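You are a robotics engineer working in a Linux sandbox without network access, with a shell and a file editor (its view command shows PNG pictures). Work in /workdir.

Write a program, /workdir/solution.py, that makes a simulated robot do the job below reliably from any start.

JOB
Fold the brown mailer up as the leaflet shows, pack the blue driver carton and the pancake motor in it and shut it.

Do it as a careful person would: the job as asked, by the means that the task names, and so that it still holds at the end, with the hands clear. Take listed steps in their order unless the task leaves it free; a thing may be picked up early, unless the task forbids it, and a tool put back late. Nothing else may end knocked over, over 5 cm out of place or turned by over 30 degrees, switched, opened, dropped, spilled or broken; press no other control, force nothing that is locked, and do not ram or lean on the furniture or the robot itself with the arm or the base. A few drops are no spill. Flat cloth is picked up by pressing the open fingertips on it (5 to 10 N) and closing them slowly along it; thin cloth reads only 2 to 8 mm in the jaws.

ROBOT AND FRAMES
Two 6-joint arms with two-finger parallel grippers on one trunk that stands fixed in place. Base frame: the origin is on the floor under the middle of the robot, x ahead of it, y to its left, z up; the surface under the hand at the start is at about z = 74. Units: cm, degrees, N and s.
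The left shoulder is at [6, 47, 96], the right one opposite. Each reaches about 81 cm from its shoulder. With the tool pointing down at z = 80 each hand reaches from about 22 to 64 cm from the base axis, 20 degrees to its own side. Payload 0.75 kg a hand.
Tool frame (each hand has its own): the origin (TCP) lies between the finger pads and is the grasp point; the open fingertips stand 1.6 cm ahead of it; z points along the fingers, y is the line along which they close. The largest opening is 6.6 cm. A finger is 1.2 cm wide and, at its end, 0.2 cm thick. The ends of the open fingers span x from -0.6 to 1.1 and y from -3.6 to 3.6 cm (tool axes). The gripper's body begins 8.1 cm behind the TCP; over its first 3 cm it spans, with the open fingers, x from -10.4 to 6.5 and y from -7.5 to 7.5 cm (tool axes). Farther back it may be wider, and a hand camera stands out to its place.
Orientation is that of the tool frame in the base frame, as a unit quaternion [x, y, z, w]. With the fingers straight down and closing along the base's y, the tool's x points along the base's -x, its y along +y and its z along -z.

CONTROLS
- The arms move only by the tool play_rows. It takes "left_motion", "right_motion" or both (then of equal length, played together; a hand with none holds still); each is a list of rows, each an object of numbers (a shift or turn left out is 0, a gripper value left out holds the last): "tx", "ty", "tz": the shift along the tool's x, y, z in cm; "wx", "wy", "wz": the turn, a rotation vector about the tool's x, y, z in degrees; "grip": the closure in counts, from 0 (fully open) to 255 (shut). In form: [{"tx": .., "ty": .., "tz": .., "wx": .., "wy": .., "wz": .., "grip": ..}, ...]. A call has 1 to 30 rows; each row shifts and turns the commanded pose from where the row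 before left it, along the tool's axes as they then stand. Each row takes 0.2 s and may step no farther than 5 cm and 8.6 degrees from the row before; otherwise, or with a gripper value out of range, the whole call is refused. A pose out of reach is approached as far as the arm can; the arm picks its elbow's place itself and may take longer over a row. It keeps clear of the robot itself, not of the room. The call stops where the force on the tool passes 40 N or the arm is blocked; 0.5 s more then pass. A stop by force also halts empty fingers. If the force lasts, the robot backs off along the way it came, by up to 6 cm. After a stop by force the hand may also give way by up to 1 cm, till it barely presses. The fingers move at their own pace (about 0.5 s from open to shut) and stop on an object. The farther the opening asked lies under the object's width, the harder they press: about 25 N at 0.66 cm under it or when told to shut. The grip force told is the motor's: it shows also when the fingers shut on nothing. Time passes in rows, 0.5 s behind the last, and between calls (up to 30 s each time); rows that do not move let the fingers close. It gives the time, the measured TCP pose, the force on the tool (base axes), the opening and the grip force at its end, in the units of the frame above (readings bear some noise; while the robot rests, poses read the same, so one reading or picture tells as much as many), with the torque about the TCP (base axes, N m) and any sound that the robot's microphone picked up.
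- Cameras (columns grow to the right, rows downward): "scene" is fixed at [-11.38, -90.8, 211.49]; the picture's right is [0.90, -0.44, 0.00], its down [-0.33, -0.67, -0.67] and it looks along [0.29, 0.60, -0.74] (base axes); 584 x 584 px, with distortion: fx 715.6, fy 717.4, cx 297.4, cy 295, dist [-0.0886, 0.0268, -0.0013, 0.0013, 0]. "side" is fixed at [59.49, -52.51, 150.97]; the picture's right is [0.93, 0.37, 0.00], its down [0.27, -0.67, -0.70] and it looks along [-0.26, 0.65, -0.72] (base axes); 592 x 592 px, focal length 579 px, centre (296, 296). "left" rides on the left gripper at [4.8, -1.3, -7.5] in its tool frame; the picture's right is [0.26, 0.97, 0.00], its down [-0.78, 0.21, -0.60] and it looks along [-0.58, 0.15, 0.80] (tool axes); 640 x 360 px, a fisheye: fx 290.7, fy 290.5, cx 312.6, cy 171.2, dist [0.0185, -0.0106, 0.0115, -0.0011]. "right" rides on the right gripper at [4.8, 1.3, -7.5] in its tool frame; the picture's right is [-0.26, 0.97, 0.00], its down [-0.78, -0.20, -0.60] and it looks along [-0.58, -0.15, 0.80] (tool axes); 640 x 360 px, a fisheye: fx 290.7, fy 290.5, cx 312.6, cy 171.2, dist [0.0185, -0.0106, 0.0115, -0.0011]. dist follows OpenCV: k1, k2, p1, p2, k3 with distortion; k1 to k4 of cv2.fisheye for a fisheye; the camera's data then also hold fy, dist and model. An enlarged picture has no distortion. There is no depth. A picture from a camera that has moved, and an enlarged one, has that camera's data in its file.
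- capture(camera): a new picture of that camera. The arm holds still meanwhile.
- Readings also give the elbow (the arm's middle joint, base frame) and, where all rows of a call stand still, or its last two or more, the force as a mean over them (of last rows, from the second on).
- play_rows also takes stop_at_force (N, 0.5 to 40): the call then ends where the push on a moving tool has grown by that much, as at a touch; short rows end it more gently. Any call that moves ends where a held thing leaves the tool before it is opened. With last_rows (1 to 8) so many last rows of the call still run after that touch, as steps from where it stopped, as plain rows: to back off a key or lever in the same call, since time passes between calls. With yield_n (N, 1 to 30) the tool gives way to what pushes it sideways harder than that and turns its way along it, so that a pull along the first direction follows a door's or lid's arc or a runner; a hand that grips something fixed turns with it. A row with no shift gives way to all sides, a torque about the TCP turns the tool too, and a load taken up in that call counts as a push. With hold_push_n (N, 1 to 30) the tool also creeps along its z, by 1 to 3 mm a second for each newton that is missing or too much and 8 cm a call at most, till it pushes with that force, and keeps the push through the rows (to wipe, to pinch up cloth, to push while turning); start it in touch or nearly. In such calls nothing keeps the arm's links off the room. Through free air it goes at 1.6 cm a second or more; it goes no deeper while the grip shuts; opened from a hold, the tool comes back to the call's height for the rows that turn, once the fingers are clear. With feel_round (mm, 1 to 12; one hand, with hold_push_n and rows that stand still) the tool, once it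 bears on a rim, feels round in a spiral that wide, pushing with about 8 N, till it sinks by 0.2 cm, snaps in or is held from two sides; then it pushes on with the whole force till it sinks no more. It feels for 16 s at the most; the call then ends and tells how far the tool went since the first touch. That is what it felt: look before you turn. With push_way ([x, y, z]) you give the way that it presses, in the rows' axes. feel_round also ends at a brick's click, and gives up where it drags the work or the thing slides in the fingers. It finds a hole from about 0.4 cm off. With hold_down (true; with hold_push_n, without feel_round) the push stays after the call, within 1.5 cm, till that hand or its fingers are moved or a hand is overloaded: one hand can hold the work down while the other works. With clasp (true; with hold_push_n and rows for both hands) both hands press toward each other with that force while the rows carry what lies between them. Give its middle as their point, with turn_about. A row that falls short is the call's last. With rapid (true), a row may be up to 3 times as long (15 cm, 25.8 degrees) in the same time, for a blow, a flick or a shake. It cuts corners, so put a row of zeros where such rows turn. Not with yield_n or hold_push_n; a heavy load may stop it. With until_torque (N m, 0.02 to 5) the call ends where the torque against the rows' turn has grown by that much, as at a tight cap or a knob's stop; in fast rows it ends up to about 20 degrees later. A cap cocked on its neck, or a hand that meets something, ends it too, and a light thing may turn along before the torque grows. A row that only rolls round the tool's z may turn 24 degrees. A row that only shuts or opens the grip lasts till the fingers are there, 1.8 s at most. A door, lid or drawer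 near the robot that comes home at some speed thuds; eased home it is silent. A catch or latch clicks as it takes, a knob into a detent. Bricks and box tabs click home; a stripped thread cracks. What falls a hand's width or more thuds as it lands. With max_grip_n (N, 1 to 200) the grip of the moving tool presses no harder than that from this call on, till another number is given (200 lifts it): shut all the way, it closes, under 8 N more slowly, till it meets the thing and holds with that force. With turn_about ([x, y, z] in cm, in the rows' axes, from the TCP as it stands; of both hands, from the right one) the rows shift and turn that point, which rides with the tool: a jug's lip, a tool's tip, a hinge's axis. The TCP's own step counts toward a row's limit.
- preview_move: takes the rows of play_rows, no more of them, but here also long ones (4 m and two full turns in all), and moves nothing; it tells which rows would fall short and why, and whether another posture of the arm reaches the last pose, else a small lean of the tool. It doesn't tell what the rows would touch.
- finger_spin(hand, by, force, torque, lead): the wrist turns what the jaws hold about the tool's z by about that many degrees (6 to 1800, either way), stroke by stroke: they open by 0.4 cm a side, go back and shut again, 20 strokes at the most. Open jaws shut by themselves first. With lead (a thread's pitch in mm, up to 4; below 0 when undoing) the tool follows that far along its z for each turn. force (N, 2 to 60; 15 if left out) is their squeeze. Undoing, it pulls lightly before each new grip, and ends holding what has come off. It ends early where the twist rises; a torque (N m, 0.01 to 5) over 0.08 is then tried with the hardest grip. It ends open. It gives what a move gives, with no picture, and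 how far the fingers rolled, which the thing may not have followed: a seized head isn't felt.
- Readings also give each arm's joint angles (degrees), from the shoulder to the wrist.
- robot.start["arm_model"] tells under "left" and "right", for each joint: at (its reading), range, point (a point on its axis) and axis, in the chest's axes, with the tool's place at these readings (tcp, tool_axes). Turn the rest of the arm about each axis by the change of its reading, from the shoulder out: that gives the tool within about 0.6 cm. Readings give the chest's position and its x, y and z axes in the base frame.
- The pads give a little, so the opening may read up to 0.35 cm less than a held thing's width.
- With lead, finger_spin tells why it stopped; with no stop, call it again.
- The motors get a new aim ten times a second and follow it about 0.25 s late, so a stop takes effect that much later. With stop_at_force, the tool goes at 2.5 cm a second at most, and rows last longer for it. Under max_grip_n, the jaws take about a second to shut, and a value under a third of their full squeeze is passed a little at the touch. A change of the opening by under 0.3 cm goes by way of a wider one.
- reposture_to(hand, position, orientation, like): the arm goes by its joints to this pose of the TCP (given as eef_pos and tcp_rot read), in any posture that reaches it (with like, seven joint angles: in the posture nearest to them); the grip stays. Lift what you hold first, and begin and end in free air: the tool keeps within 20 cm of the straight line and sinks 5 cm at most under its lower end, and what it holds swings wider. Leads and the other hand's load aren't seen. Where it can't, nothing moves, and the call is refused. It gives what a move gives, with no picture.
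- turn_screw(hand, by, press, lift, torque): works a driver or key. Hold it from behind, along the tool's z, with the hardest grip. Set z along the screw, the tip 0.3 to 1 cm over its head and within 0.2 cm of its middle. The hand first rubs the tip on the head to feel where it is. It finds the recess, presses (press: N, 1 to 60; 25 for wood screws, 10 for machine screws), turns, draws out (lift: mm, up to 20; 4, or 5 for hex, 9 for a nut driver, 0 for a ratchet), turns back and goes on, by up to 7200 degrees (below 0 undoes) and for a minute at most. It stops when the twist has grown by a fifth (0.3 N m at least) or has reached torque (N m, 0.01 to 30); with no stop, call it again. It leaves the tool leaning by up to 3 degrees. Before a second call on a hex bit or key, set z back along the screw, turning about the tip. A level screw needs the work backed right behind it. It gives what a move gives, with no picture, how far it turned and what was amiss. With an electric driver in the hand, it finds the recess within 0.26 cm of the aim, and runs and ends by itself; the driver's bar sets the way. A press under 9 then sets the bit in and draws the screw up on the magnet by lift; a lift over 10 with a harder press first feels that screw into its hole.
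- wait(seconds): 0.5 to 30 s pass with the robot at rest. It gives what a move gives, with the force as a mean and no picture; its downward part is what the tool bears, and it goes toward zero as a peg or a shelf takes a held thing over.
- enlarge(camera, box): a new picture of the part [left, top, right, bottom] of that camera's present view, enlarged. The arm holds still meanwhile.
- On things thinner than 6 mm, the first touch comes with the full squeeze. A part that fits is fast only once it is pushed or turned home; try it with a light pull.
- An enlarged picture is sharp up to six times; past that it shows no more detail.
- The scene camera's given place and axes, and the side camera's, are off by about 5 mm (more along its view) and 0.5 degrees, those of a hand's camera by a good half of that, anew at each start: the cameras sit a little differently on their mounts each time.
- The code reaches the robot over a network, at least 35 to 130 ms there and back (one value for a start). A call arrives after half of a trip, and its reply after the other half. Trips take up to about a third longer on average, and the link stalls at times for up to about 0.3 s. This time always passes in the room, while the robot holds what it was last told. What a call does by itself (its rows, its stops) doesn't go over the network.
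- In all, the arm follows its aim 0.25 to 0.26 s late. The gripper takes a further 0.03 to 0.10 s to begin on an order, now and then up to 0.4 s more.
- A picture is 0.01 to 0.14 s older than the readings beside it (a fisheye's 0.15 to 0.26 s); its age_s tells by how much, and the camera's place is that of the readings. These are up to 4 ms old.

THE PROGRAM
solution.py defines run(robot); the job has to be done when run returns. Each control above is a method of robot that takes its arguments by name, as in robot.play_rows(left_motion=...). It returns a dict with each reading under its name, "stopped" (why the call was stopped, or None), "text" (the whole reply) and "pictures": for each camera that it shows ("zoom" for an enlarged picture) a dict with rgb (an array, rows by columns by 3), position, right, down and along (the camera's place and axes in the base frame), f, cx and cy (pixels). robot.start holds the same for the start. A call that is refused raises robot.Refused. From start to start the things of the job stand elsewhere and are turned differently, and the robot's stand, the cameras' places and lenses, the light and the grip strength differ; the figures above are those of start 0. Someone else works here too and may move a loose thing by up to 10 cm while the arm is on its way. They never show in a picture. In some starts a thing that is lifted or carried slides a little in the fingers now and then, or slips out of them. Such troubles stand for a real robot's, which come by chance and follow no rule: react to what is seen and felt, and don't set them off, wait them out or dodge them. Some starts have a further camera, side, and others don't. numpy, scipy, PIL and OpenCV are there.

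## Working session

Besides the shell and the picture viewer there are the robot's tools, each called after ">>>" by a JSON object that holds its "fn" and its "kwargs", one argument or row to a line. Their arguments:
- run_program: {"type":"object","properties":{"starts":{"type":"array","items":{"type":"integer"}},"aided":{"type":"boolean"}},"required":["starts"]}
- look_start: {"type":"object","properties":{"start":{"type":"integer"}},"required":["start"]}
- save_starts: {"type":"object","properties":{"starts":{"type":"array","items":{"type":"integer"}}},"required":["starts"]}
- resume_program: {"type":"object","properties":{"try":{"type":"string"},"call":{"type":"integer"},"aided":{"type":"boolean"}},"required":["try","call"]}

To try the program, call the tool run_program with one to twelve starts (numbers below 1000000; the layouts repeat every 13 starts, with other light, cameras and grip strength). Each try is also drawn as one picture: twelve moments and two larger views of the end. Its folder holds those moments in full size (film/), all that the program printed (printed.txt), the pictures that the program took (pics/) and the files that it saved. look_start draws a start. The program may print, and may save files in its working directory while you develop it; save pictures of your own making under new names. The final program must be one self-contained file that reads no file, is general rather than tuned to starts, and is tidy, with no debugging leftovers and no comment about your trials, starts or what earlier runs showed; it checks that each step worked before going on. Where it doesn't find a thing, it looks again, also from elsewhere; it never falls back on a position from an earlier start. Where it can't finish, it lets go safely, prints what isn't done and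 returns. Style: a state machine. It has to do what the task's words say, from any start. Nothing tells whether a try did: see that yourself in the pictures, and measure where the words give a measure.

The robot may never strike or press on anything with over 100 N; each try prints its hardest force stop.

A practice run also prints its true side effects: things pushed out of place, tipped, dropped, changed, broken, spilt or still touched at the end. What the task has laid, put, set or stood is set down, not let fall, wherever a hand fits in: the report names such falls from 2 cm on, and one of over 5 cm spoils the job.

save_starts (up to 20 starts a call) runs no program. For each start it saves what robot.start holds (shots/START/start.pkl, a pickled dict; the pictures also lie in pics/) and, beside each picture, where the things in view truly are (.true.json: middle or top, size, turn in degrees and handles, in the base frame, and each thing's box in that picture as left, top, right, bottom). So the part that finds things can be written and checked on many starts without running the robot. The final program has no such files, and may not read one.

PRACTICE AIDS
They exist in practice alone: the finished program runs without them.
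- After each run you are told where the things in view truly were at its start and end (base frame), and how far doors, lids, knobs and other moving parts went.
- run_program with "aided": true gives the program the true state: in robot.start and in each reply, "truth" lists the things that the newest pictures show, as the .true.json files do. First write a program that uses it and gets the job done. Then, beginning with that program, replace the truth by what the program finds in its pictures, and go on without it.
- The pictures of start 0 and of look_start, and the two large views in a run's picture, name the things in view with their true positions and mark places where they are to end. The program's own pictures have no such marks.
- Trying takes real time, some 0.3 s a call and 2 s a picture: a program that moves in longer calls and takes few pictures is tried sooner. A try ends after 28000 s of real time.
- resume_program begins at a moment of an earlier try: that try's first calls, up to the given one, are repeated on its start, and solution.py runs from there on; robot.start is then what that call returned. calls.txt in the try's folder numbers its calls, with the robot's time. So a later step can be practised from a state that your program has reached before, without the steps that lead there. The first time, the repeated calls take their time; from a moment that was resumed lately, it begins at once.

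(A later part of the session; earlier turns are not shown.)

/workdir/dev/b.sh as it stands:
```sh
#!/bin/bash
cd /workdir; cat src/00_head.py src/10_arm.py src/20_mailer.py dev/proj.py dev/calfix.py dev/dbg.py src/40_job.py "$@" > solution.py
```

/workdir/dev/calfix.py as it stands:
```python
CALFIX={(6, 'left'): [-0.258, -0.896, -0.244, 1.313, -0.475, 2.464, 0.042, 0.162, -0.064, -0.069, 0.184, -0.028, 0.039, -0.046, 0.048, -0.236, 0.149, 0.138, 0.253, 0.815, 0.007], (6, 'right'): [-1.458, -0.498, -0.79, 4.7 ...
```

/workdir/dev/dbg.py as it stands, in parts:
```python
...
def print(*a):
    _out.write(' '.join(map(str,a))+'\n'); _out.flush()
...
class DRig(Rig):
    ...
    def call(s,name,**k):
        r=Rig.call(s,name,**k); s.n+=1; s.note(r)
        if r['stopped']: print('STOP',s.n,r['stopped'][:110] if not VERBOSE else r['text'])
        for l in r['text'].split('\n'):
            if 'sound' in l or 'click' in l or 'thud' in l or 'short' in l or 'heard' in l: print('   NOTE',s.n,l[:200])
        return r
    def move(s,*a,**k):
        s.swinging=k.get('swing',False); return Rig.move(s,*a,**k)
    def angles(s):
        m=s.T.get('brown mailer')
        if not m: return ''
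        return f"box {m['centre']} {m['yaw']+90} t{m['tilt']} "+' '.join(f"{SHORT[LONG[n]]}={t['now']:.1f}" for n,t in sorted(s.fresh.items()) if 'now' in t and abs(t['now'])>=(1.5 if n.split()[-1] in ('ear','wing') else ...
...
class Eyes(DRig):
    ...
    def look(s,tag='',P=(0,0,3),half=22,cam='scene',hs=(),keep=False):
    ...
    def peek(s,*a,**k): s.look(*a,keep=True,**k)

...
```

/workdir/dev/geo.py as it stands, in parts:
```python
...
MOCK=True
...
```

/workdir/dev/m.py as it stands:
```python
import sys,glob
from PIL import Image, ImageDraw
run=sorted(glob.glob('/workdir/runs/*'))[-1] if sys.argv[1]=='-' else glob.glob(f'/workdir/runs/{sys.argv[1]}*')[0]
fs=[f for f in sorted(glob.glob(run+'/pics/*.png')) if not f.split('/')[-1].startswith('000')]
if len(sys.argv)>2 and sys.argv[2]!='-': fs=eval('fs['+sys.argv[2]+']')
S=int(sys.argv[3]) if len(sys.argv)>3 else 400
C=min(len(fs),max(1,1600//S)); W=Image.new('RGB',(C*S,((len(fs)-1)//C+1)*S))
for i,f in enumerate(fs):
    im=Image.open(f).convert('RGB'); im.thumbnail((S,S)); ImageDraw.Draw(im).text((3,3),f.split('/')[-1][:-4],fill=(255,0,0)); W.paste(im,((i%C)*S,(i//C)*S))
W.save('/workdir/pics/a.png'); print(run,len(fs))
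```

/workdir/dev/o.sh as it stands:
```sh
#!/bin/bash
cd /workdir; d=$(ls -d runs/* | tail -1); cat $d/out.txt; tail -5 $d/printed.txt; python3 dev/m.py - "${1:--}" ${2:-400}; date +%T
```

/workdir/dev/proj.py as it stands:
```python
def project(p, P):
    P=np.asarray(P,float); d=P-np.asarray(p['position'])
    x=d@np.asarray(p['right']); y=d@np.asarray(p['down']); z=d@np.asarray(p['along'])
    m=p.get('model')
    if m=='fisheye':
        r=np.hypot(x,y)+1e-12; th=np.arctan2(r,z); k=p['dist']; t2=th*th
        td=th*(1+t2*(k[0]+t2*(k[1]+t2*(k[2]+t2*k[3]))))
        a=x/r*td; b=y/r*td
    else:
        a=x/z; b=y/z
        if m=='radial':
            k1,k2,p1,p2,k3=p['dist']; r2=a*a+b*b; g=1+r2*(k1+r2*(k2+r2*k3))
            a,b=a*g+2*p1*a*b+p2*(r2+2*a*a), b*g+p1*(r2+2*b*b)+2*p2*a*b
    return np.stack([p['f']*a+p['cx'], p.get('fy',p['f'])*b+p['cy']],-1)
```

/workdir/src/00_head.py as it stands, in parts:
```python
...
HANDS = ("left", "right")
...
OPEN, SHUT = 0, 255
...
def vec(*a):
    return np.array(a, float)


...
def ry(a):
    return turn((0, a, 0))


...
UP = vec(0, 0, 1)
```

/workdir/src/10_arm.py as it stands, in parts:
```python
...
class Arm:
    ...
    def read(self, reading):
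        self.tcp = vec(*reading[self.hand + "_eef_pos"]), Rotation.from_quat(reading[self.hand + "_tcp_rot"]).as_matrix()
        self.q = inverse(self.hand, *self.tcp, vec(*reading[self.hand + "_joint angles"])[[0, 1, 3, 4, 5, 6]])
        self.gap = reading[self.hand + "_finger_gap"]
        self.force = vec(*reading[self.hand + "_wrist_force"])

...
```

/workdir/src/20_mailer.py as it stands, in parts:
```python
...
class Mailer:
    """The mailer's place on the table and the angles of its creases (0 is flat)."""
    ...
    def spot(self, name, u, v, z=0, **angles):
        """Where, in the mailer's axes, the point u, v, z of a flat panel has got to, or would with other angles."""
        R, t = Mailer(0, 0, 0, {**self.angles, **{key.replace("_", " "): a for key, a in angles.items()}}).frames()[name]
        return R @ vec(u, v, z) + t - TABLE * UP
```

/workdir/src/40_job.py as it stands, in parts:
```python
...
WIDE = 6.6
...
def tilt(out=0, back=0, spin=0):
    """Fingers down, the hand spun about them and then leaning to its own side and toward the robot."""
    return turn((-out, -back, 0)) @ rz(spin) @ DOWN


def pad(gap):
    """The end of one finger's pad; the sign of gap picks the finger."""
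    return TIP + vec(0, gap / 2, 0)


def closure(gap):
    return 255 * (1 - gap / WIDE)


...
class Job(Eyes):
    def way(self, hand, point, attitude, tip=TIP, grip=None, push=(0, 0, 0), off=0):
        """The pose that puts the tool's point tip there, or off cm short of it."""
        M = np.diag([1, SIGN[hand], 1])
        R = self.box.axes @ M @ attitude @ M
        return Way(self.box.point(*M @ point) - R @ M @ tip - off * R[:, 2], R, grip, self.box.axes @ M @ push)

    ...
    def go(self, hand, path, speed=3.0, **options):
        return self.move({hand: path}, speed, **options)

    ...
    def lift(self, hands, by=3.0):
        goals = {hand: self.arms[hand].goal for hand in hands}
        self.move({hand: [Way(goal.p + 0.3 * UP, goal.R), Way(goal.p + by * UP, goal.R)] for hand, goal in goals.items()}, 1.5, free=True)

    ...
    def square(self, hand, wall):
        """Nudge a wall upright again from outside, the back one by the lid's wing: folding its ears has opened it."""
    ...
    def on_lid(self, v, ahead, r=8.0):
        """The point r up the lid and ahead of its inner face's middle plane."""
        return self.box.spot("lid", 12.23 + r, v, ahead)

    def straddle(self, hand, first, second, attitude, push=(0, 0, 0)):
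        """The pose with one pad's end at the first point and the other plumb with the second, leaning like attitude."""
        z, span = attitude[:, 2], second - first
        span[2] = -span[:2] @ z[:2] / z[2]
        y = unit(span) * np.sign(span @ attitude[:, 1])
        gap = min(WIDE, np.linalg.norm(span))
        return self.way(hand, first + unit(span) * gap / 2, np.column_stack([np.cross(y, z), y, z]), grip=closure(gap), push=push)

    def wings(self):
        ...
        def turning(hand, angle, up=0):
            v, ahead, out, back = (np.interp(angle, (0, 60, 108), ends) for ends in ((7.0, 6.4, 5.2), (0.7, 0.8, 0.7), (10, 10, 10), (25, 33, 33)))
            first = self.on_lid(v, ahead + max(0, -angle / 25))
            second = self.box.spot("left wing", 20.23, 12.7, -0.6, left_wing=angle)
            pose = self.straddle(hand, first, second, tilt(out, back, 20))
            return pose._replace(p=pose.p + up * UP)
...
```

>>> {"fn": "resume_program", "kwargs": {
  "try": "079_start7",
  "call": 236,
  "aided": true
}}

```text
start 7: the program ran to its end; ended at 568 s after 36 calls; force stops 0; side effects: none; picture: runs/080_start7/film.png
truly, at the start (base frame, cm): brown mailer middle [30.1, 9.2, 74.1], turned -80.0 degrees; blue driver carton middle [46.9, 43.0, 74.9], turned -20.0 degrees; brown mailer inside top [30.5, 9.3, 74.3], turned -80.0 degrees; pancake motor middle [35.3, -25.2, 74.9], turned -84.0 degrees; brown mailer left lid wing middle [45.8, 23.3, 74.1], turned to 0.0 degrees (shut 90.0, open 0.0); brown mailer right outer wall middle [32.4, -3.6, 74.1], turned to -0.0 degrees (shut 90.0, open 0.0); brown mailer right front ear middle [23.5, -4.3, 74.1], turned to -0.0 degrees (shut 90.0, open 0.0); brown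 mailer right wall top middle [33.0, -7.0, 74.1], turned to 0.0 degrees (shut 90.0, open 0.0); brown mailer left back ear middle [36.7, 22.7, 74.1], turned to 0.0 degrees (shut 90.0, open 0.0); brown mailer right inner wall middle [33.7, -10.4, 74.1], turned to 0.0 degrees (shut 90.0, open 0.0); brown mailer front wall middle [21.2, 7.6, 74.1], turned to 0.0 degrees (shut 90.0, open 0.0); brown mailer right back ear middle [41.0, -1.1, 74.1], turned to 0.0 degrees (shut 90.0, open 0.0); brown mailer left inner wall middle [26.5, 28.8, 74.1], turned to 0.0 degrees (shut 90.0, open 0.0); brown mailer left wall top middle [27.2, 25.4, 74.1], turned to 0.0 degrees (shut 90.0, open 0.0); brown mailer back wall middle [39.0, 10.8, 74.1], turned to -0.0 degrees (shut 90.0, open 0.0); brown mailer left outer wall middle [27.8, 22.0, 74.1], turned to -0.0 degrees (shut 90.0, open 0.0)
truly, at the end (base frame, cm): brown mailer middle [34.5, 2.6, 74.1], turned -91.0 degrees; blue driver carton middle [33.9, 5.8, 75.2], turned 179.0 degrees; brown mailer inside top [34.9, 2.6, 74.3], turned -91.0 degrees; pancake motor middle [33.8, -0.9, 75.2], turned 94.0 degrees; brown mailer tuck flap middle [41.0, 2.5, 94.7], turned to -0.5 degrees (shut 90.0, open 0.0); brown mailer left lid wing middle [39.2, 12.5, 86.3], turned to 56.5 degrees (shut 90.0, open 0.0); brown mailer right lid wing middle [38.7, -7.5, 86.3], turned to 56.1 degrees (shut 90.0, open 0.0); brown mailer lid middle [40.9, 2.5, 86.2], turned to 3.7 degrees (shut 90.0, open 0.0); brown mailer left wall top middle [34.7, 12.1, 80.4], turned to 93.3 degrees (shut 90.0, open 0.0); brown mailer right wall top middle [34.3, -6.9, 80.4], turned to 93.1 degrees (shut 90.0, open 0.0); brown mailer left back ear middle [38.2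, 12.0, 77.4], turned to 89.5 degrees (shut 90.0, open 0.0); brown mailer right back ear middle [37.8, -7.0, 77.4], turned to 89.5 degrees (shut 90.0, open 0.0); brown mailer left outer wall middle [34.7, 12.5, 77.3], turned to 89.6 degrees (shut 90.0, open 0.0); brown mailer left inner wall middle [34.7, 11.8, 77.3], turned to 86.0 degrees (shut 90.0, open 0.0); brown mailer right outer wall middle [34.3, -7.2, 77.3], turned to 89.6 degrees (shut 90.0, open 0.0); brown mailer right inner wall middle [34.3, -6.5, 77.3], turned to 86.3 degrees (shut 90.0, open 0.0)
truly, parts that move: brown mailer left lid wing turns from 90 (shut) to 0 (open) degrees: 0 at the start, 0 to 101.1 on the way, 56.5 at the end; brown mailer right outer wall turns from 90 (shut) to 0 (open) degrees: -0 at the start, -0 to 89.9 on the way, 89.6 at the end; brown mailer right front ear turns from 90 (shut) to 0 (open) degrees: -0 at the start, -0 to -0 on the way, -0 at the end; brown mailer right wall top turns from 90 (shut) to 0 (open) degrees: 0 at the start, 0 to 94.4 on the way, 93.1 at the end; brown mailer left back ear turns from 90 (shut) to 0 (open) degrees: 0 at the start, 0 to 90 on the way, 89.5 at the end; brown mailer right inner wall turns from 90 (shut) to 0 (open) degrees: 0 at the start, 0 to 86.3 on the way, 86.3 at the end; brown mailer front wall turns from 90 (shut) to 0 (open) degrees: 0 at the start, 0 to 90.5 on the way, 90.4 at the end; brown mailer right back ear turns from 90 (shut) to 0 (open) degrees: 0 at the start, 0 to 89.6 on the way, 89.5 at the end
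```

```bash
cd /workdir && dev/o.sh 2: 400 | sed -E 's/ [LR](be|fe|i|o|t)=[-0-9.]*//g'
```

```text
[1 486s] start | box [33.7, 2.6, 74.1] -2.0 t0 B=85.6 F=90.4 lid=3.6
[6 500s] gap 4.69 | l e=[-0.05  0.04  0.13] F=[ 2  0 -3] | r e=[-0.01 -0.08 -0.01] F=[ 2  0 -8] 
[10 511s] down | l e=[-0.05  0.04  0.17] F=[ 1  0 -4] | r e=[-0.23 -0.16 -0.08] F=[-1 -3  2] | box [33.7, 2.6, 74.1] -2.0 t0 B=85.6 F=90.4 lid=3.6
[13 516s] packed | box [33.7, 2.6, 74.1] -2.0 t0 B=85.6 lid=3.6
[17 526s] gap 4.43 | l e=[0.08 0.04 0.17] F=[ 1 -1 -5] | r e=[-0.03 -0.05  0.12] F=[ 4  5 -3] 
[21 536s] down | l e=[-0.13  0.06 -0.03] F=[-2  3  5] | r e=[-0.02 -0.08  0.2 ] F=[ 2  3 -2] | box [33.7, 2.6, 74.1] -2.0 t0 B=85.6 F=90.4 lid=3.6
[24 542s] packed | box [33.7, 2.6, 74.1] -2.0 t0 F=90.4 lid=3.6
[27 552s] astride | l e=[-0.07 -0.01 -0.03] F=[0 0 3] | r e=[-0.1  -0.11 -0.11] F=[2 0 3] | box [33.7, 2.6, 74.1] -2.0 t0 lid=3.6
[29 556s] (0, 20, 40) | l e=[-0.19 -0.3   1.  ] F=[ 0 -2  3] | r e=[-0.06  0.45  1.04] F=[1 3 6] | box [34.0, 2.7, 74.8] -2.0 t6 Lw=49.4 lid=17.3 Rw=49.3
[31 558s] (60, 80) | l e=[0.37 0.34 0.07] F=[-3  8  1] | r e=[ 0.36 -0.26  0.03] F=[-3 -9  1] | box [34.7, 2.6, 74.1] -2.0 t0 Lw=75.6 lid=8.0 Rw=76.0
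[33 560s] (95, 108) | l e=[ 0.3   0.43 -0.05] F=[-3  8  0] | r e=[ 0.43 -0.36 -0.06] F=[-3 -9  0] | box [34.6, 2.6, 74.1] -1.0 t0 Lw=99.9 lid=6.8 Rw=99.6
[36 568s] wings | l e=[-0.12 -0.06  0.02] F=[ 0 -1 -6] | r e=[ 0.08 -0.02  0.02] F=[ 2  3 -6] | box [34.5, 2.6, 74.1] -1.0 t0 Lw=56.5 lid=3.7 Rw=56.1
/workdir/runs/080_start7 9
01:17:46
```

View /workdir/pics/a.png

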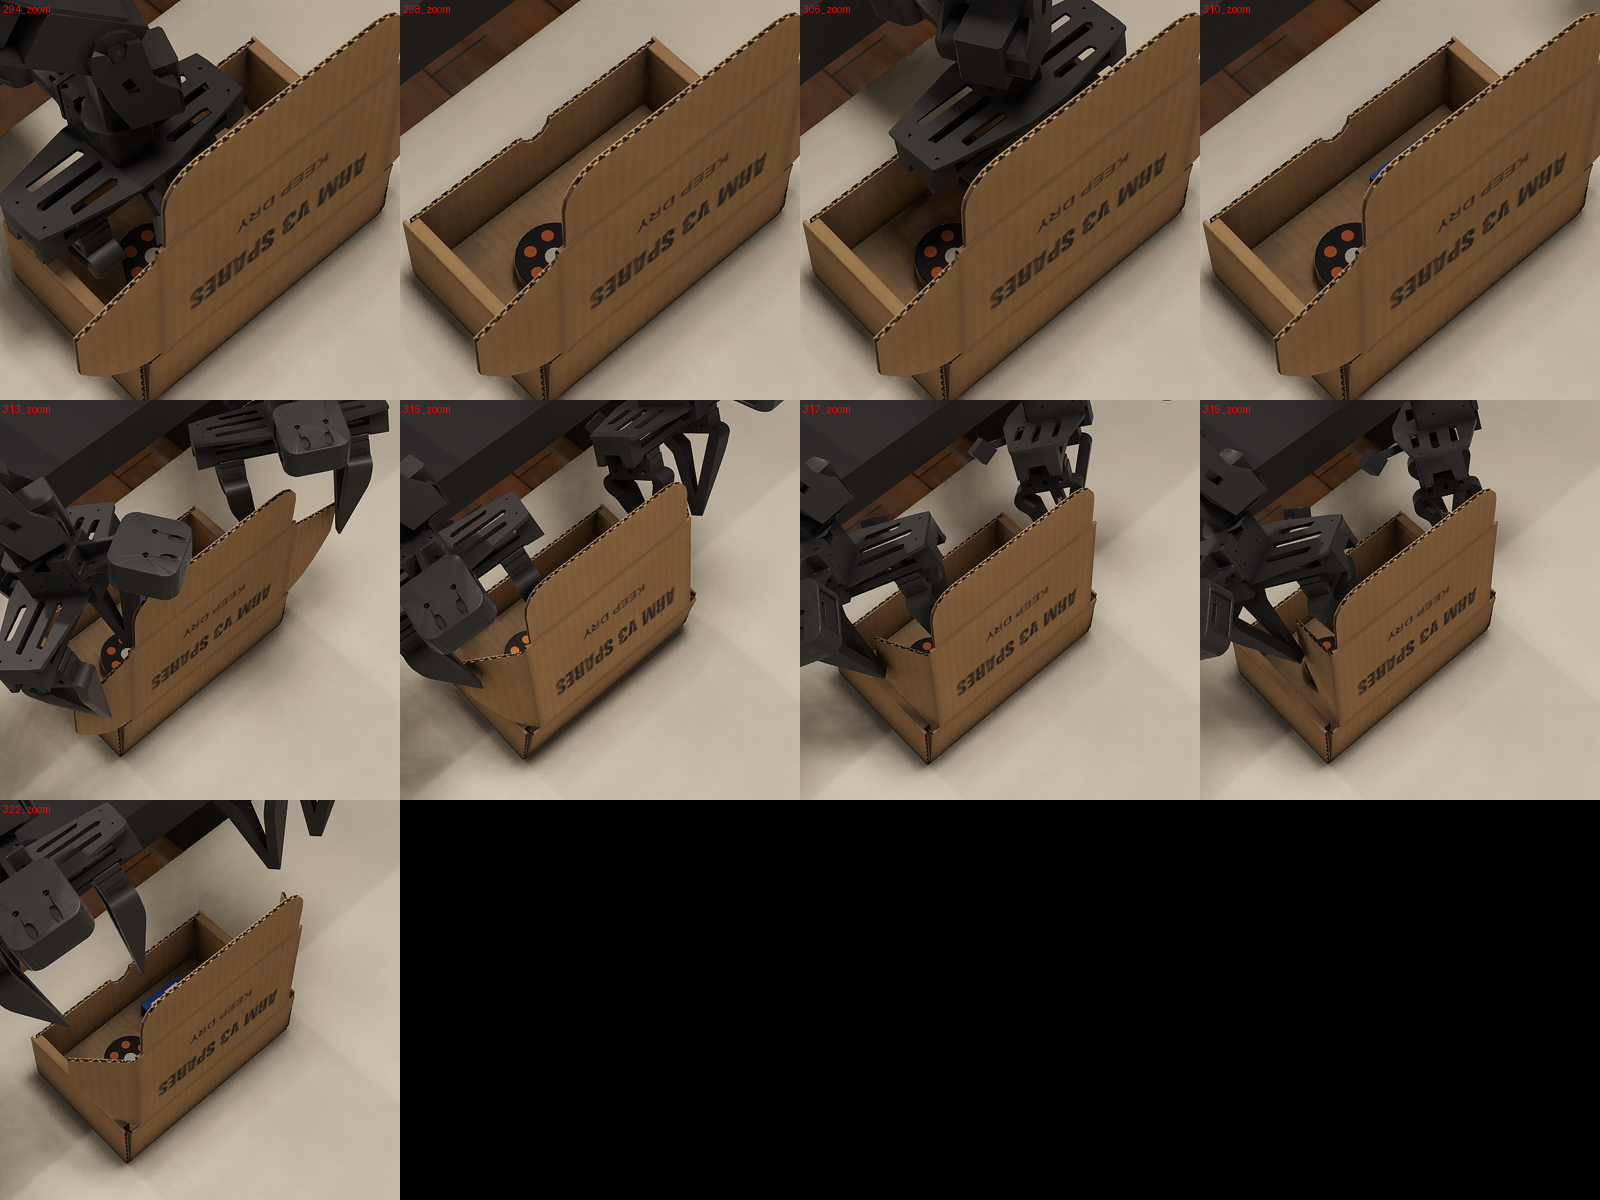

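```bash
cd /workdir && python3 - <<'E'
s=open('src/40_job.py').read()
s=s.replace('''20.23, 12.7, -0.6, left_wing=angle)''','''20.23, 12.7, np.interp(angle, (0, 80), (-1.3, -0.6)), left_wing=angle)''')
s=s.rstrip('\n')+'''

    def pinch_wings(self):
        """Squeeze each wing far over against the lid, so that it springs back no farther than square."""
        def pinching(hand, angle, out=0):
            second = self.box.spot("left wing", 19.5, 12.7, np.interp(angle, (90, 150), (-0.6, -0.15)), left_wing=angle) + out * vec(0, 1, 0.6)
            first = vec(self.on_lid(0, np.interp(angle, (90, 120), (-0.8, -0.15)), 7.3)[0], *second[1:])
            return self.straddle(hand, first, second, tilt(45, 0, 90))
        def both(*steps):
            return {hand: [pinching(hand, *step) for step in steps] for hand in HANDS}
        start = min(self.box.angles[hand + " wing"] for hand in HANDS) - 12
        self.move(both((start, 8)), 4, free=True, swing=True)
        self.move(both((start, 0)), 2, free=True)
        self.peek('astride', (5, 0, 13), 16, hs=HANDS)
        for part in ((70, 90), (110, 130), (145, 160)):
            self.move(both(*[(a,) for a in part]), 0.6, rest=2)
            self.peek(f'{part}', (5, 0, 13), 16, hs=HANDS)
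        self.call("wait", seconds=4)
        self.peek('dwelt', (5, 0, 13), 16, hs=HANDS)
        self.move(both((140,), (120,), (100,), (85,), (80, 10)), 1.5, free=True)
        self.look('wings', (5, 0, 13), 16, hs=HANDS)

    def crease_tuck(self, hand):
        """Pinch the tuck from above and turn it about its crease, bearing down so that the mailer stays."""
        upright = self.box.angles["back"] + self.box.angles["lid"] - 90

        def turned(angle, gap=0, down=0, off=0):
            point = self.box.spot("tuck", 23.65 + 1.2, 3.5, tuck=angle)
            return self.way(hand, point, ry(-angle - upright) @ tilt(20, 0, 90), grip=closure(gap), push=-down * UP, off=off)

        self.go(hand, turned(0, 4, off=8), 4, free=True, swing=True)
        self.go(hand, turned(0, 4), 2, free=True)
        self.go(hand, turned(0), rest=3)
        self.peek('pinched', (5, 0, 13), 16, hs=HANDS)
        for part in ((15, 30), (50, 70), (85, 100)):
            self.go(hand, [turned(a, down=6) for a in part], 1, rest=1)
            self.peek(f'{part}', (5, 0, 13), 16, hs=HANDS)
        self.call("wait", seconds=4)
        self.go(hand, [turned(75, down=3), turned(50)], 1.5)
        self.go(hand, [turned(50, 3), turned(48, 3, off=1), turned(48, 3, off=8)], 1.5, free=True)
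        self.look('tuck', (5, 0, 13), 16, hs=HANDS)

    def shut(self, hand):
        """Straddle the tuck's crease, squeeze the tuck in and carry the lid over till the tuck is behind the front wall."""
        def corner(lid, tuck, down=0, up=0):
            attitude = tilt(12, np.interp(lid, (5, 60), (-8, 25)), 90)
            front = self.box.spot("tuck", 23.65 + 4, 3, -0.25, lid=lid, tuck=tuck)
            crease, inward = (self.box.spot("lid", 23.65, 3, z, lid=lid) for z in (-0.15, 0.85))
            across, inward = attitude[:, 1], inward - crease
            gap = (crease - front) @ inward / (across @ inward) + np.interp(tuck, (80, 100), (0.8, 0)) * np.sign(across[0])
            return self.way(hand, front + across * gap / 2 + up * UP, attitude, grip=closure(min(WIDE, abs(gap))), push=-down * UP)

        def on_top(lid, down):
            point = self.box.spot("lid", 19.7, 3, -0.15, lid=lid)
            return self.way(hand, point, tilt(12, np.interp(lid, (66, 90), (25, 12)), 90), pad(-WIDE), OPEN, -down * UP)

        lid, tuck = self.box.angles["lid"], self.box.angles["tuck"]
        self.go(hand, corner(lid, tuck, up=4), 4, free=True, swing=True)
        self.go(hand, corner(lid, tuck, up=1), 2, free=True)
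        self.peek('above', (5, 0, 13), 16, hs=HANDS)
        for part in (((lid + 4, 70, 3), (lid + 8, 90, 4)), ((20, 105, 3), (30, 110, 3)), ((45, 112, 3), (56, 113, 3)), ((66, 112, 3),)):
            self.go(hand, [corner(*step) for step in part], 0.5, rest=1)
            self.peek(f'{part}', (0, 0, 9), 14, hs=HANDS)
        self.go(hand, [on_top(67, 3), on_top(70, 4)], 0.2)
        self.peek('opened', (0, 0, 6), 14, hs=HANDS)
        self.go(hand, [on_top(80, 6), on_top(93, 12)], 0.4)
        self.call("wait", seconds=5)
        self.peek('down', (0, 0, 6), 14, hs=HANDS)
        self.lift([hand], 10)
        self.call("wait", seconds=3)
        self.look('shut', (0, 0, 6), 14, hs=HANDS)
'''
open('src/40_job.py','w').write(s)
E
cat > dev/r.py <<'E'

def run(robot):
    j=Job(robot); j.look('start',(0,0,3),10)
    if MOCK:
        j.box=Mailer(34.5,2.6,-1,{'front':90,'back':86,'lid':4,'left wing':56,'right wing':56,**{f'{a} {b}':90 for a in HANDS for b in ('front ear','back ear','outer','top','inner')}})
        j.move({h:j.way(h,(3,10,25),tilt(10,28,20),grip=OPEN) for h in HANDS},swing=True)
    j.moving={'left wing','right wing'}
    j.pinch_wings()
    if MOCK: j.box.angles.update({'left wing':92,'right wing':92})
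    j.go('left',j.way('left',(-1.2,28,16),tilt(20,8,90)),free=True)
    j.moving={'tuck'}
    j.crease_tuck('right')
    if MOCK: j.box.angles.update({'tuck':48})
    j.moving={'tuck','lid','left wing','right wing'}
    j.shut('right')
E
dev/b.sh dev/r.py; python3 dev/mock.py -v | grep -v '^\[' | tail -n +2; python3 - <<'E'
exec(open('/workdir/dev/geo.py').read())
print(tilt(12,10,90))
E
```

```text
2 pinch_wings:821 [ 14  10 115  55  58  72] [ 23  11 114  57  51  78] 
3 pinch_wings:822 [ 26  20 111  62  47  71] [ 33  22 107  63  41  78] 
4 pinch_wings:825 [ 30  20 110  63  44  74] [ 37  23 105  63  39  82] 
5 pinch_wings:825 [ 34  23 106  62  42  78] [ 40  26 100  61  38  86] l fingers-lid 0.5; l fingers-tuck 0.4; r fingers-lid 0.5; r fingers-tuck 0.4
6 pinch_wings:825 [ 35  25 102  61  42  81] [41 29 95 58 38 89] l fingers-lid 0.2; l fingers-tuck 0.2; r fingers-lid 0.2; r fingers-tuck 0.2; l eye-tuck 0.5; r eye-tuck 0.5
8 pinch_wings:829 [ 15   8 115  54  58  74] [ 23   8 114  56  51  80] l fingers-lid 0.4; l fingers-tuck 0.4; r fingers-lid 0.4; r fingers-tuck 0.4
9  [ 19  -9 132  24  45  93] 
10 crease_tuck:840 [ 46  29  59  14  78 136] 
11 crease_tuck:841 [ 48  34  64  14  67 135] 
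12 crease_tuck:842 [ 48  34  64  14  67 135] 
13 crease_tuck:845 [ 58  23  88 -22  38 157] 
14 crease_tuck:845 [  69   28  105 -105   48  229] r limit6 -53.9
15 crease_tuck:845 [  71   44  104 -128   79  242] r limit6 -66.6; r fingers-right wing 0.1; r wrist-stand 0.2
17 crease_tuck:848 [ 65  23  99 -69  33 199] r limit6 -65.8; r fingers-right wing 0.2; r -jointstep -13.9
18 crease_tuck:849 [ 70  10 106 -60  39 192] r limit6 -23.7
19 shut:867 [ 49  50  24  14 102 143] r limit6 -12.8; r reach 0.4
20 shut:868 [ 49  46  37  14  93 141] r reach 0.9
21 shut:871 [ 52  38  59  11  76 141] r reach 1.8
22 shut:871 [ 58  31  77   0  58 149] 
23 shut:871 [ 66  29  91 -24  42 173] r limit6 1.8
24 shut:871 [ 68  31  93 -30  39 180] r limit6 -4.7
25 shut:873 [ 69  31  93 -27  39 178] r limit6 -5.8
26 shut:875 [ 65  34  91  -9  40 162] r limit6 -0.7
28 shut:878/lift:511 [ 65  25  85  -7  55 159] 
time 77 calls 29
[[-0.02 -0.98  0.17]
 [-0.98 -0.02 -0.21]
 [ 0.21 -0.17 -0.96]]
```

```bash
cd /workdir && python3 - <<'E'
s=open('src/40_job.py').read()
s=s.replace("ry(-angle - upright) @ tilt(20, 0, 90)","ry(-angle - upright) @ tilt(20, 0, -90)").replace("23.65 + 1.2, 3.5, tuck=angle","23.65 + 1.2, 2.5, tuck=angle").replace("(85, 100)):","(80, 94)):")
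s=s.replace("tilt(12, np.interp(lid, (5, 60), (-8, 25)), 90)","tilt(18, np.interp(lid, (5, 60), (0, 25)), -90)").replace("tilt(12, np.interp(lid, (66, 90), (25, 12)), 90), pad(-WIDE)","tilt(18, np.interp(lid, (66, 90), (25, 12)), -90), pad(WIDE)")
open('src/40_job.py','w').write(s)
E
sed -i "s/j.go('left',j.way('left',(-1.2,28,16),tilt(20,8,90)),free=True)/j.move({h:j.way(h,(-1.2,28,18),tilt(15,0,-60)) for h in HANDS},4,free=True,swing=True)/" dev/r.py
dev/b.sh dev/r.py; python3 dev/mock.py -v | grep -v '^\[' | tail -n +8
```

```text
9  [ 22  -5 122  16  59 -47] [ 31  -3 119  15  57 -35] 
10 crease_tuck:840 [ 47  32  53  13  80 -42] 
11 crease_tuck:841 [ 49  38  57  14  70 -43] 
12 crease_tuck:842 [ 49  38  57  14  70 -43] 
13 crease_tuck:845 [ 59  26  84 -22  40 -22] 
14 crease_tuck:845 [  70   30  101 -102   48   46] 
15 crease_tuck:845 [  72   42  101 -123   72   58] 
17 crease_tuck:848 [ 66  25  95 -67  35  16] r -jointstep -13.5
18 crease_tuck:849 [ 71  13 102 -58  41  11] 
19 shut:867 [ 50  36  48  11  81 -39] 
20 shut:868 [ 50  36  55  12  76 -41] 
21 shut:871 [ 53  32  70   9  62 -39] 
22 shut:871 [ 59  28  84  -1  47 -30] 
23 shut:871 [ 66  28  95 -26  34  -5] 
24 shut:871 [ 67  29  97 -32  31   2] 
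25 shut:873 [ 68  29  97 -29  31   1] 
26 shut:875 [ 64  32  95  -6  32 -20] 
28 shut:878/lift:511 [ 64  23  89  -5  47 -22] 
time 80 calls 29
```

>>> {"fn": "resume_program", "kwargs": {
  "try": "080_start7",
  "call": 272,
  "aided": true
}}

```text
start 7: the program crashed; ended at 642 s after 43 calls; force stops 1, the hardest at 40 N; side effects: spares box lid is still touched; spares box flap is still touched; picture: runs/081_start7/film.png
truly, at the start (base frame, cm): brown mailer middle [30.1, 9.2, 74.1], turned -80.0 degrees; blue driver carton middle [46.9, 43.0, 74.9], turned -20.0 degrees; brown mailer inside top [30.5, 9.3, 74.3], turned -80.0 degrees; pancake motor middle [35.3, -25.2, 74.9], turned -84.0 degrees; brown mailer left lid wing middle [45.8, 23.3, 74.1], turned to 0.0 degrees (shut 90.0, open 0.0); brown mailer right outer wall middle [32.4, -3.6, 74.1], turned to -0.0 degrees (shut 90.0, open 0.0); brown mailer right front ear middle [23.5, -4.3, 74.1], turned to -0.0 degrees (shut 90.0, open 0.0); brown mailer right wall top middle [33.0, -7.0, 74.1], turned to 0.0 degrees (shut 90.0, open 0.0); brown mailer left back ear middle [36.7, 22.7, 74.1], turned to 0.0 degrees (shut 90.0, open 0.0); brown mailer right inner wall middle [33.7, -10.4, 74.1], turned to 0.0 degrees (shut 90.0, open 0.0); brown mailer front wall middle [21.2, 7.6, 74.1], turned to 0.0 degrees (shut 90.0, open 0.0); brown mailer right back ear middle [41.0, -1.1, 74.1], turned to 0.0 degrees (shut 90.0, open 0.0); brown mailer left inner wall middle [26.5, 28.8, 74.1], turned to 0.0 degrees (shut 90.0, open 0.0); brown mailer left wall top middle [27.2, 25.4, 74.1], turned to 0.0 degrees (shut 90.0, open 0.0); brown mailer back wall middle [39.0,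 10.8, 74.1], turned to -0.0 degrees (shut 90.0, open 0.0); brown mailer left outer wall middle [27.8, 22.0, 74.1], turned to -0.0 degrees (shut 90.0, open 0.0)
truly, at the end (base frame, cm): brown mailer middle [31.9, 3.1, 74.2], turned -95.0 degrees; blue driver carton middle [31.8, 6.4, 75.2], turned 175.0 degrees; brown mailer inside top [32.3, 3.1, 74.3], turned -95.0 degrees; pancake motor middle [31.8, -0.5, 75.2], turned 92.0 degrees; brown mailer lid middle [36.1, 2.8, 86.0], turned to 14.2 degrees (shut 90.0, open 0.0); brown mailer tuck flap middle [31.9, 3.1, 90.8], turned to 89.7 degrees (shut 90.0, open 0.0); brown mailer right lid wing middle [33.6, -7.3, 85.6], turned to 49.6 degrees (shut 90.0, open 0.0); brown mailer right wall top middle [31.2, -6.4, 80.4], turned to 93.7 degrees (shut 90.0, open 0.0); brown mailer back wall middle [37.7, 2.6, 77.3], turned to 91.2 degrees (shut 90.0, open 0.0); brown mailer right inner wall middle [31.2, -6.0, 77.3], turned to 85.7 degrees (shut 90.0, open 0.0); brown mailer right outer wall middle [31.1, -6.7, 77.3], turned to 89.6 degrees (shut 90.0, open 0.0); brown mailer right back ear middle [34.4, -6.6, 77.1], turned to 89.5 degrees (shut 90.0, open 0.0); brown mailer right front ear middle [27.9, -6.1, 77.2], turned to 89.5 degrees (shut 90.0, open 0.0); brown mailer front wall middle [26.1, 3.6, 77.3], turned to 90.4 degrees (shut 90.0, open 0.0); brown mailer left lid wing middle [35.1, 13.0, 85.5], turned to 54.0 degrees (shut 90.0, open 0.0); brown mailer left wall top middle [32.7, 12.6, 80.4], turned to 93.8 degrees (shut 90.0, open 0.0)
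truly, parts that move: brown mailer left lid wing turns from 90 (shut) to 0 (open) degrees: 0 at the start, 0 to 103.9 on the way, 54 at the end; brown mailer right outer wall turns from 90 (shut) to 0 (open) degrees: -0 at the start, -0 to 89.6 on the way, 89.6 at the end; brown mailer right front ear turns from 90 (shut) to 0 (open) degrees: -0 at the start, -0 to 89.8 on the way, 89.5 at the end; brown mailer right wall top turns from 90 (shut) to 0 (open) degrees: 0 at the start, 0 to 93.8 on the way, 93.7 at the end; brown mailer left back ear turns from 90 (shut) to 0 (open) degrees: 0 at the start, 0 to 89.5 on the way, 89.5 at the end; brown mailer right inner wall turns from 90 (shut) to 0 (open) degrees: 0 at the start, 0 to 86.3 on the way, 85.7 at the end; brown mailer front wall turns from 90 (shut) to 0 (open) degrees: 0 at the start, 0 to 90.4 on the way, 90.4 at the end; brown mailer right back ear turns from 90 (shut) to 0 (open) degrees: 0 at the start, 0 to 89.5 on the way, 89.5 at the end
Traceback (most recent call last):
  File "solution.py", line 895, in run
    j.shut('right')
    ~~~~~~^^^^^^^^^
  File "solution.py", line 875, in shut
    self.go(hand, [on_top(80, 6), on_top(93, 12)], 0.4)
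    ~~~~~~~^^^^^^^^^^^^^^^^^^^^^^^^^^^^^^^^^^^^^^^^^^^^
  File "solution.py", line 497, in go
    return self.move({hand: path}, speed, **options)
           ~~~~~~~~~^^^^^^^^^^^^^^^^^^^^^^^^^^^^^^^^
  File "solution.py", line 413, in move
    s.swinging=k.get('swing',False); return Rig.move(s,*a,**k)
                                            ~~~~~~~~^^^^^^^^^^
  File "solution.py", line 293, in move
    raise Trouble(reply["stopped"])
<run_path>.Trouble: stopped in row 7 (right hand): the force on the tool passed its limit at 40 N (the readings are from after the stop); the commanded pose is now the measured one
```

```bash
cd /workdir && dev/o.sh 2: 320 | sed -E 's/ [LR](be|fe|i|o|t)=[-0-9.]*//g'
```

```text
[1 569s] start | box [34.8, 2.8, 74.1] -2.0 t0 Lw=58.2 lid=6.2 Rw=54.6 tuck=-1.4
[4 576s] astride | l e=[0.36 0.14 0.02] F=[-8  4  4] | r e=[ 0.06 -0.11 -0.05] F=[-9 -4  4] | box [34.8, 2.8, 74.1] -2.0 t0 B=85.2 Lw=58.2 lid=6.2 Rw=54.6
[6 578s] (70, 90) | l e=[ 0.07  0.07 -0.01] F=[-9  4  4] | r e=[-0.28 -0.03 -0.03] F=[-10  -6   3] | box [34.8, 2.8, 74.1] -2.0 t0 B=85.2 Lw=58.2 lid=6.2 Rw=54.6
[8 581s] (110, 130) | l e=[0.05 0.2  0.02] F=[-10   5   3] | r e=[-0.04 -0.04 -0.06] F=[-10  -6   3] | box [34.8, 2.8, 74.1] -2.0 t0 B=85.2 Lw=58.2 lid=6.2 Rw=54.6
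[10 583s] (145, 160) | l e=[ 0.13  0.11 -0.03] F=[-10   5   4] | r e=[-0.13 -0.05 -0.05] F=[-10  -6   5] | box [34.8, 2.8, 74.1] -2.0 t0 B=85.2 Lw=58.2 lid=6.2 Rw=54.6
[12 587s] dwelt | l e=[ 0.15  0.06 -0.04] F=[-8  4  2] | r e=[-0.1  -0.01 -0.05] F=[-8 -5  4] | box [34.8, 2.8, 74.1] -2.0 t0 B=85.2 Lw=58.2 lid=6.2 Rw=54.6
[14 592s] wings | l e=[-0.11  0.01  0.16] F=[11 -2 -5] | r e=[-0.15 -0.07  0.19] F=[10  3 -6] | box [34.8, 2.8, 74.1] -2.0 t0 B=85.2 Lw=58.2 lid=6.2 Rw=54.6
[19 604s] pinched | l e=[-0.04  0.07 -0.02] F=[ 4 -1 -2] | r e=[-0.01 -0.03 -0.16] F=[5 5 7] | box [34.8, 2.8, 74.2] -2.0 t0 B=85.2 F=90.4 Lw=58.2 lid=6.5 Rw=54.5
[21 607s] (15, 30) | l e=[-0.05  0.07 -0.02] F=[ 4 -2 -1] | r e=[-0.66  0.15 -0.24] F=[4 8 3] | box [35.6, 2.9, 74.1] -1.0 t0 B=85.2 F=90.4 Lw=58.2 lid=14.9 Rw=54.5 tuck=17.3
[23 610s] (50, 70) | l e=[-0.07  0.07 -0.02] F=[ 4 -1 -1] | r e=[-0.56  0.2  -0.16] F=[-2  1  9] | box [35.7, 2.9, 74.2] -1.0 t1 B=85.2 F=90.4 Lw=58.2 lid=15.5 Rw=54.5 tuck=59.7
[25 612s] (80, 94) | l e=[-0.07  0.08 -0.01] F=[ 4 -1  0] | r e=[-0.56  0.24 -0.15] F=[-3 -4  8] | box [35.8, 2.9, 74.2] -1.0 t0 B=85.1 F=90.4 Lw=58.2 lid=15.4 Rw=54.5 tuck=84.2
[29 621s] tuck | l e=[-0.07  0.09  0.02] F=[ 2 -1 -1] | r e=[-0.06 -0.05 -0.14] F=[ 3  9 -3] | box [35.8, 2.6, 74.1] -2.0 t0 B=85.1 F=90.4 Lw=58.2 lid=9.2 Rw=54.5 tuck=45.2
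[32 626s] above | l e=[-0.07  0.08  0.04] F=[ 2 -1 -1] | r e=[-0.15 -0.05  0.03] F=[ 3  3 -1] | box [35.8, 2.6, 74.1] -2.0 t0 B=85.1 F=90.4 Lw=58.2 lid=9.2 Rw=54.5 tuck=45.2
[34 629s] ((13.2, 70, 3), (17.2, 90, 4)) | l e=[-0.07  0.08  0.05] F=[3 0 0] | r e=[-0.24  0.01  0.04] F=[6 9 3] | box [35.8, 2.6, 74.1] -2.0 t0 B=85.1 F=90.4 Lw=58.1 lid=16.8 Rw=54.5 tuck=89.3
[36 631s] ((20, 105, 3), (30, 110, 3)) | l e=[-0.08  0.08  0.06] F=[ 1 -1 -1] | r e=[0.31 0.01 0.69] F=[6 9 4] | box [35.8, 2.6, 74.1] -2.0 t0 B=85.3 F=90.4 Lw=57.7 lid=26.6 Rw=53.8 tuck=106.1
[38 635s] ((45, 112, 3), (56, 113, 3)) | l e=[-0.08  0.08  0.07] F=[ 1 -1  0] | r e=[ 0.68 -0.13  0.37] F=[2 1 7] | box [32.9, 2.8, 74.1] -5.0 t0 B=91.2 F=90.4 Lw=54.6 lid=19.9 Rw=49.9 tuck=137.6
[40 637s] ((66, 112, 3),) | l e=[-0.1   0.09  0.09] F=[ 1  0 -1] | r e=[ 0.48 -0.18  0.18] F=[2 2 7] | box [32.5, 2.9, 74.1] -5.0 t0 B=91.2 F=90.4 Lw=54.4 lid=22.1 Rw=49.8 tuck=84.8
[42 639s] opened | l e=[-0.1   0.09  0.09] F=[ 1 -1 -1] | r e=[ 0.9  -0.48  0.12] F=[-1 -8  8] | box [32.2, 2.9, 74.1] -6.0 t0 B=91.2 F=90.4 Lw=54.1 lid=21.9 Rw=49.6 tuck=87.8
STOP 43 stopped in row 7 (right hand): the force on the tool passed its limit at 40 N (the readings are from after the
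    s.swinging=k.get('swing',False); return Rig.move(s,*a,**k)
                                            ~~~~~~~~^^^^^^^^^^
  File "solution.py", line 293, in move
    raise Trouble(reply["stopped"])
<run_path>.Trouble: stopped in row 7 (right hand): the force on the tool passed its limit at 40 N (the readings are from after the stop); the commanded pose is now the measured one
/workdir/runs/081_start7 17
01:24:52
```

View /workdir/pics/a.png

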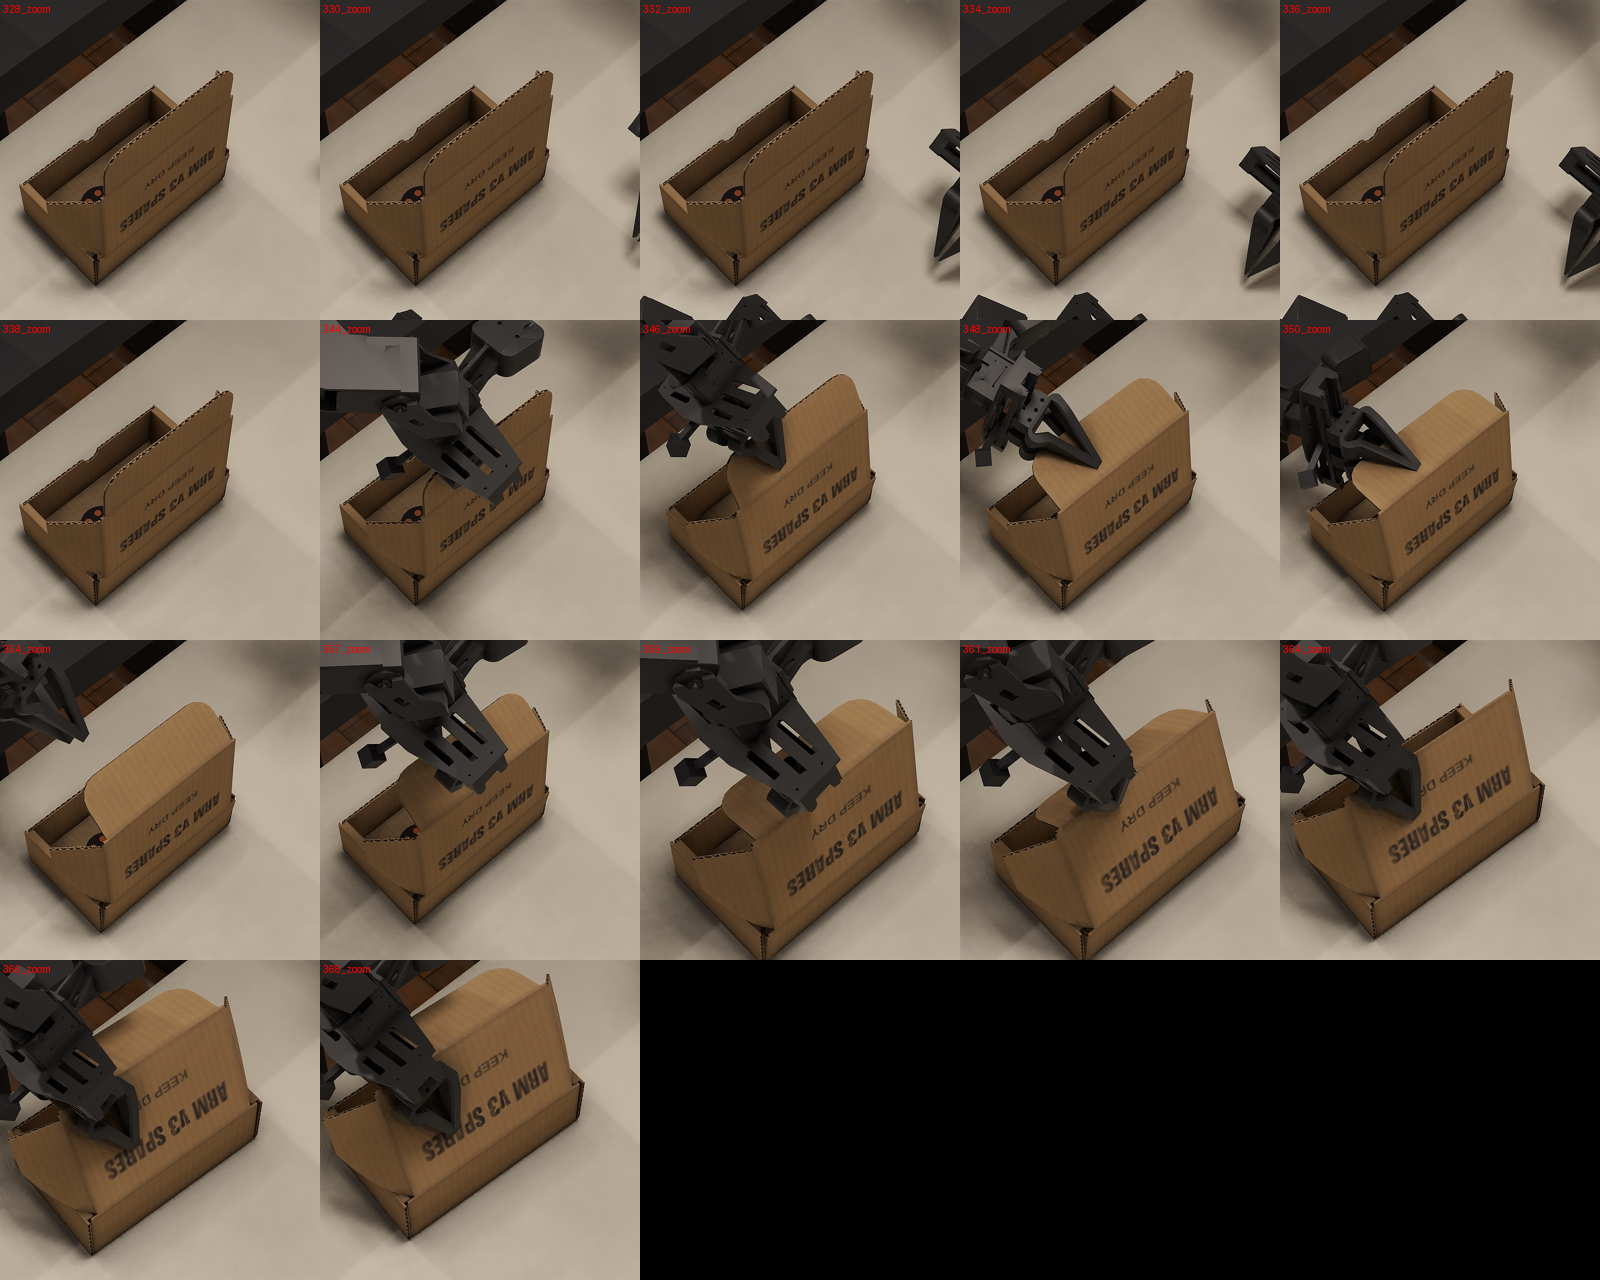

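```bash
cd /workdir && python3 - <<'E'
s=open('dev/r.py').read()
s=s.replace("    j.moving={'left wing','right wing'}\n","    j.box.angles.update({'front':90,'back':85.5,**{f'{a} {b}':90 for a in HANDS for b in ('front ear','back ear','outer','top','inner')}})\n    j.moving={'left wing','right wing'}\n")
open('dev/r.py','w').write(s)
E
dev/b.sh dev/r.py
```

```text
(no output)
```

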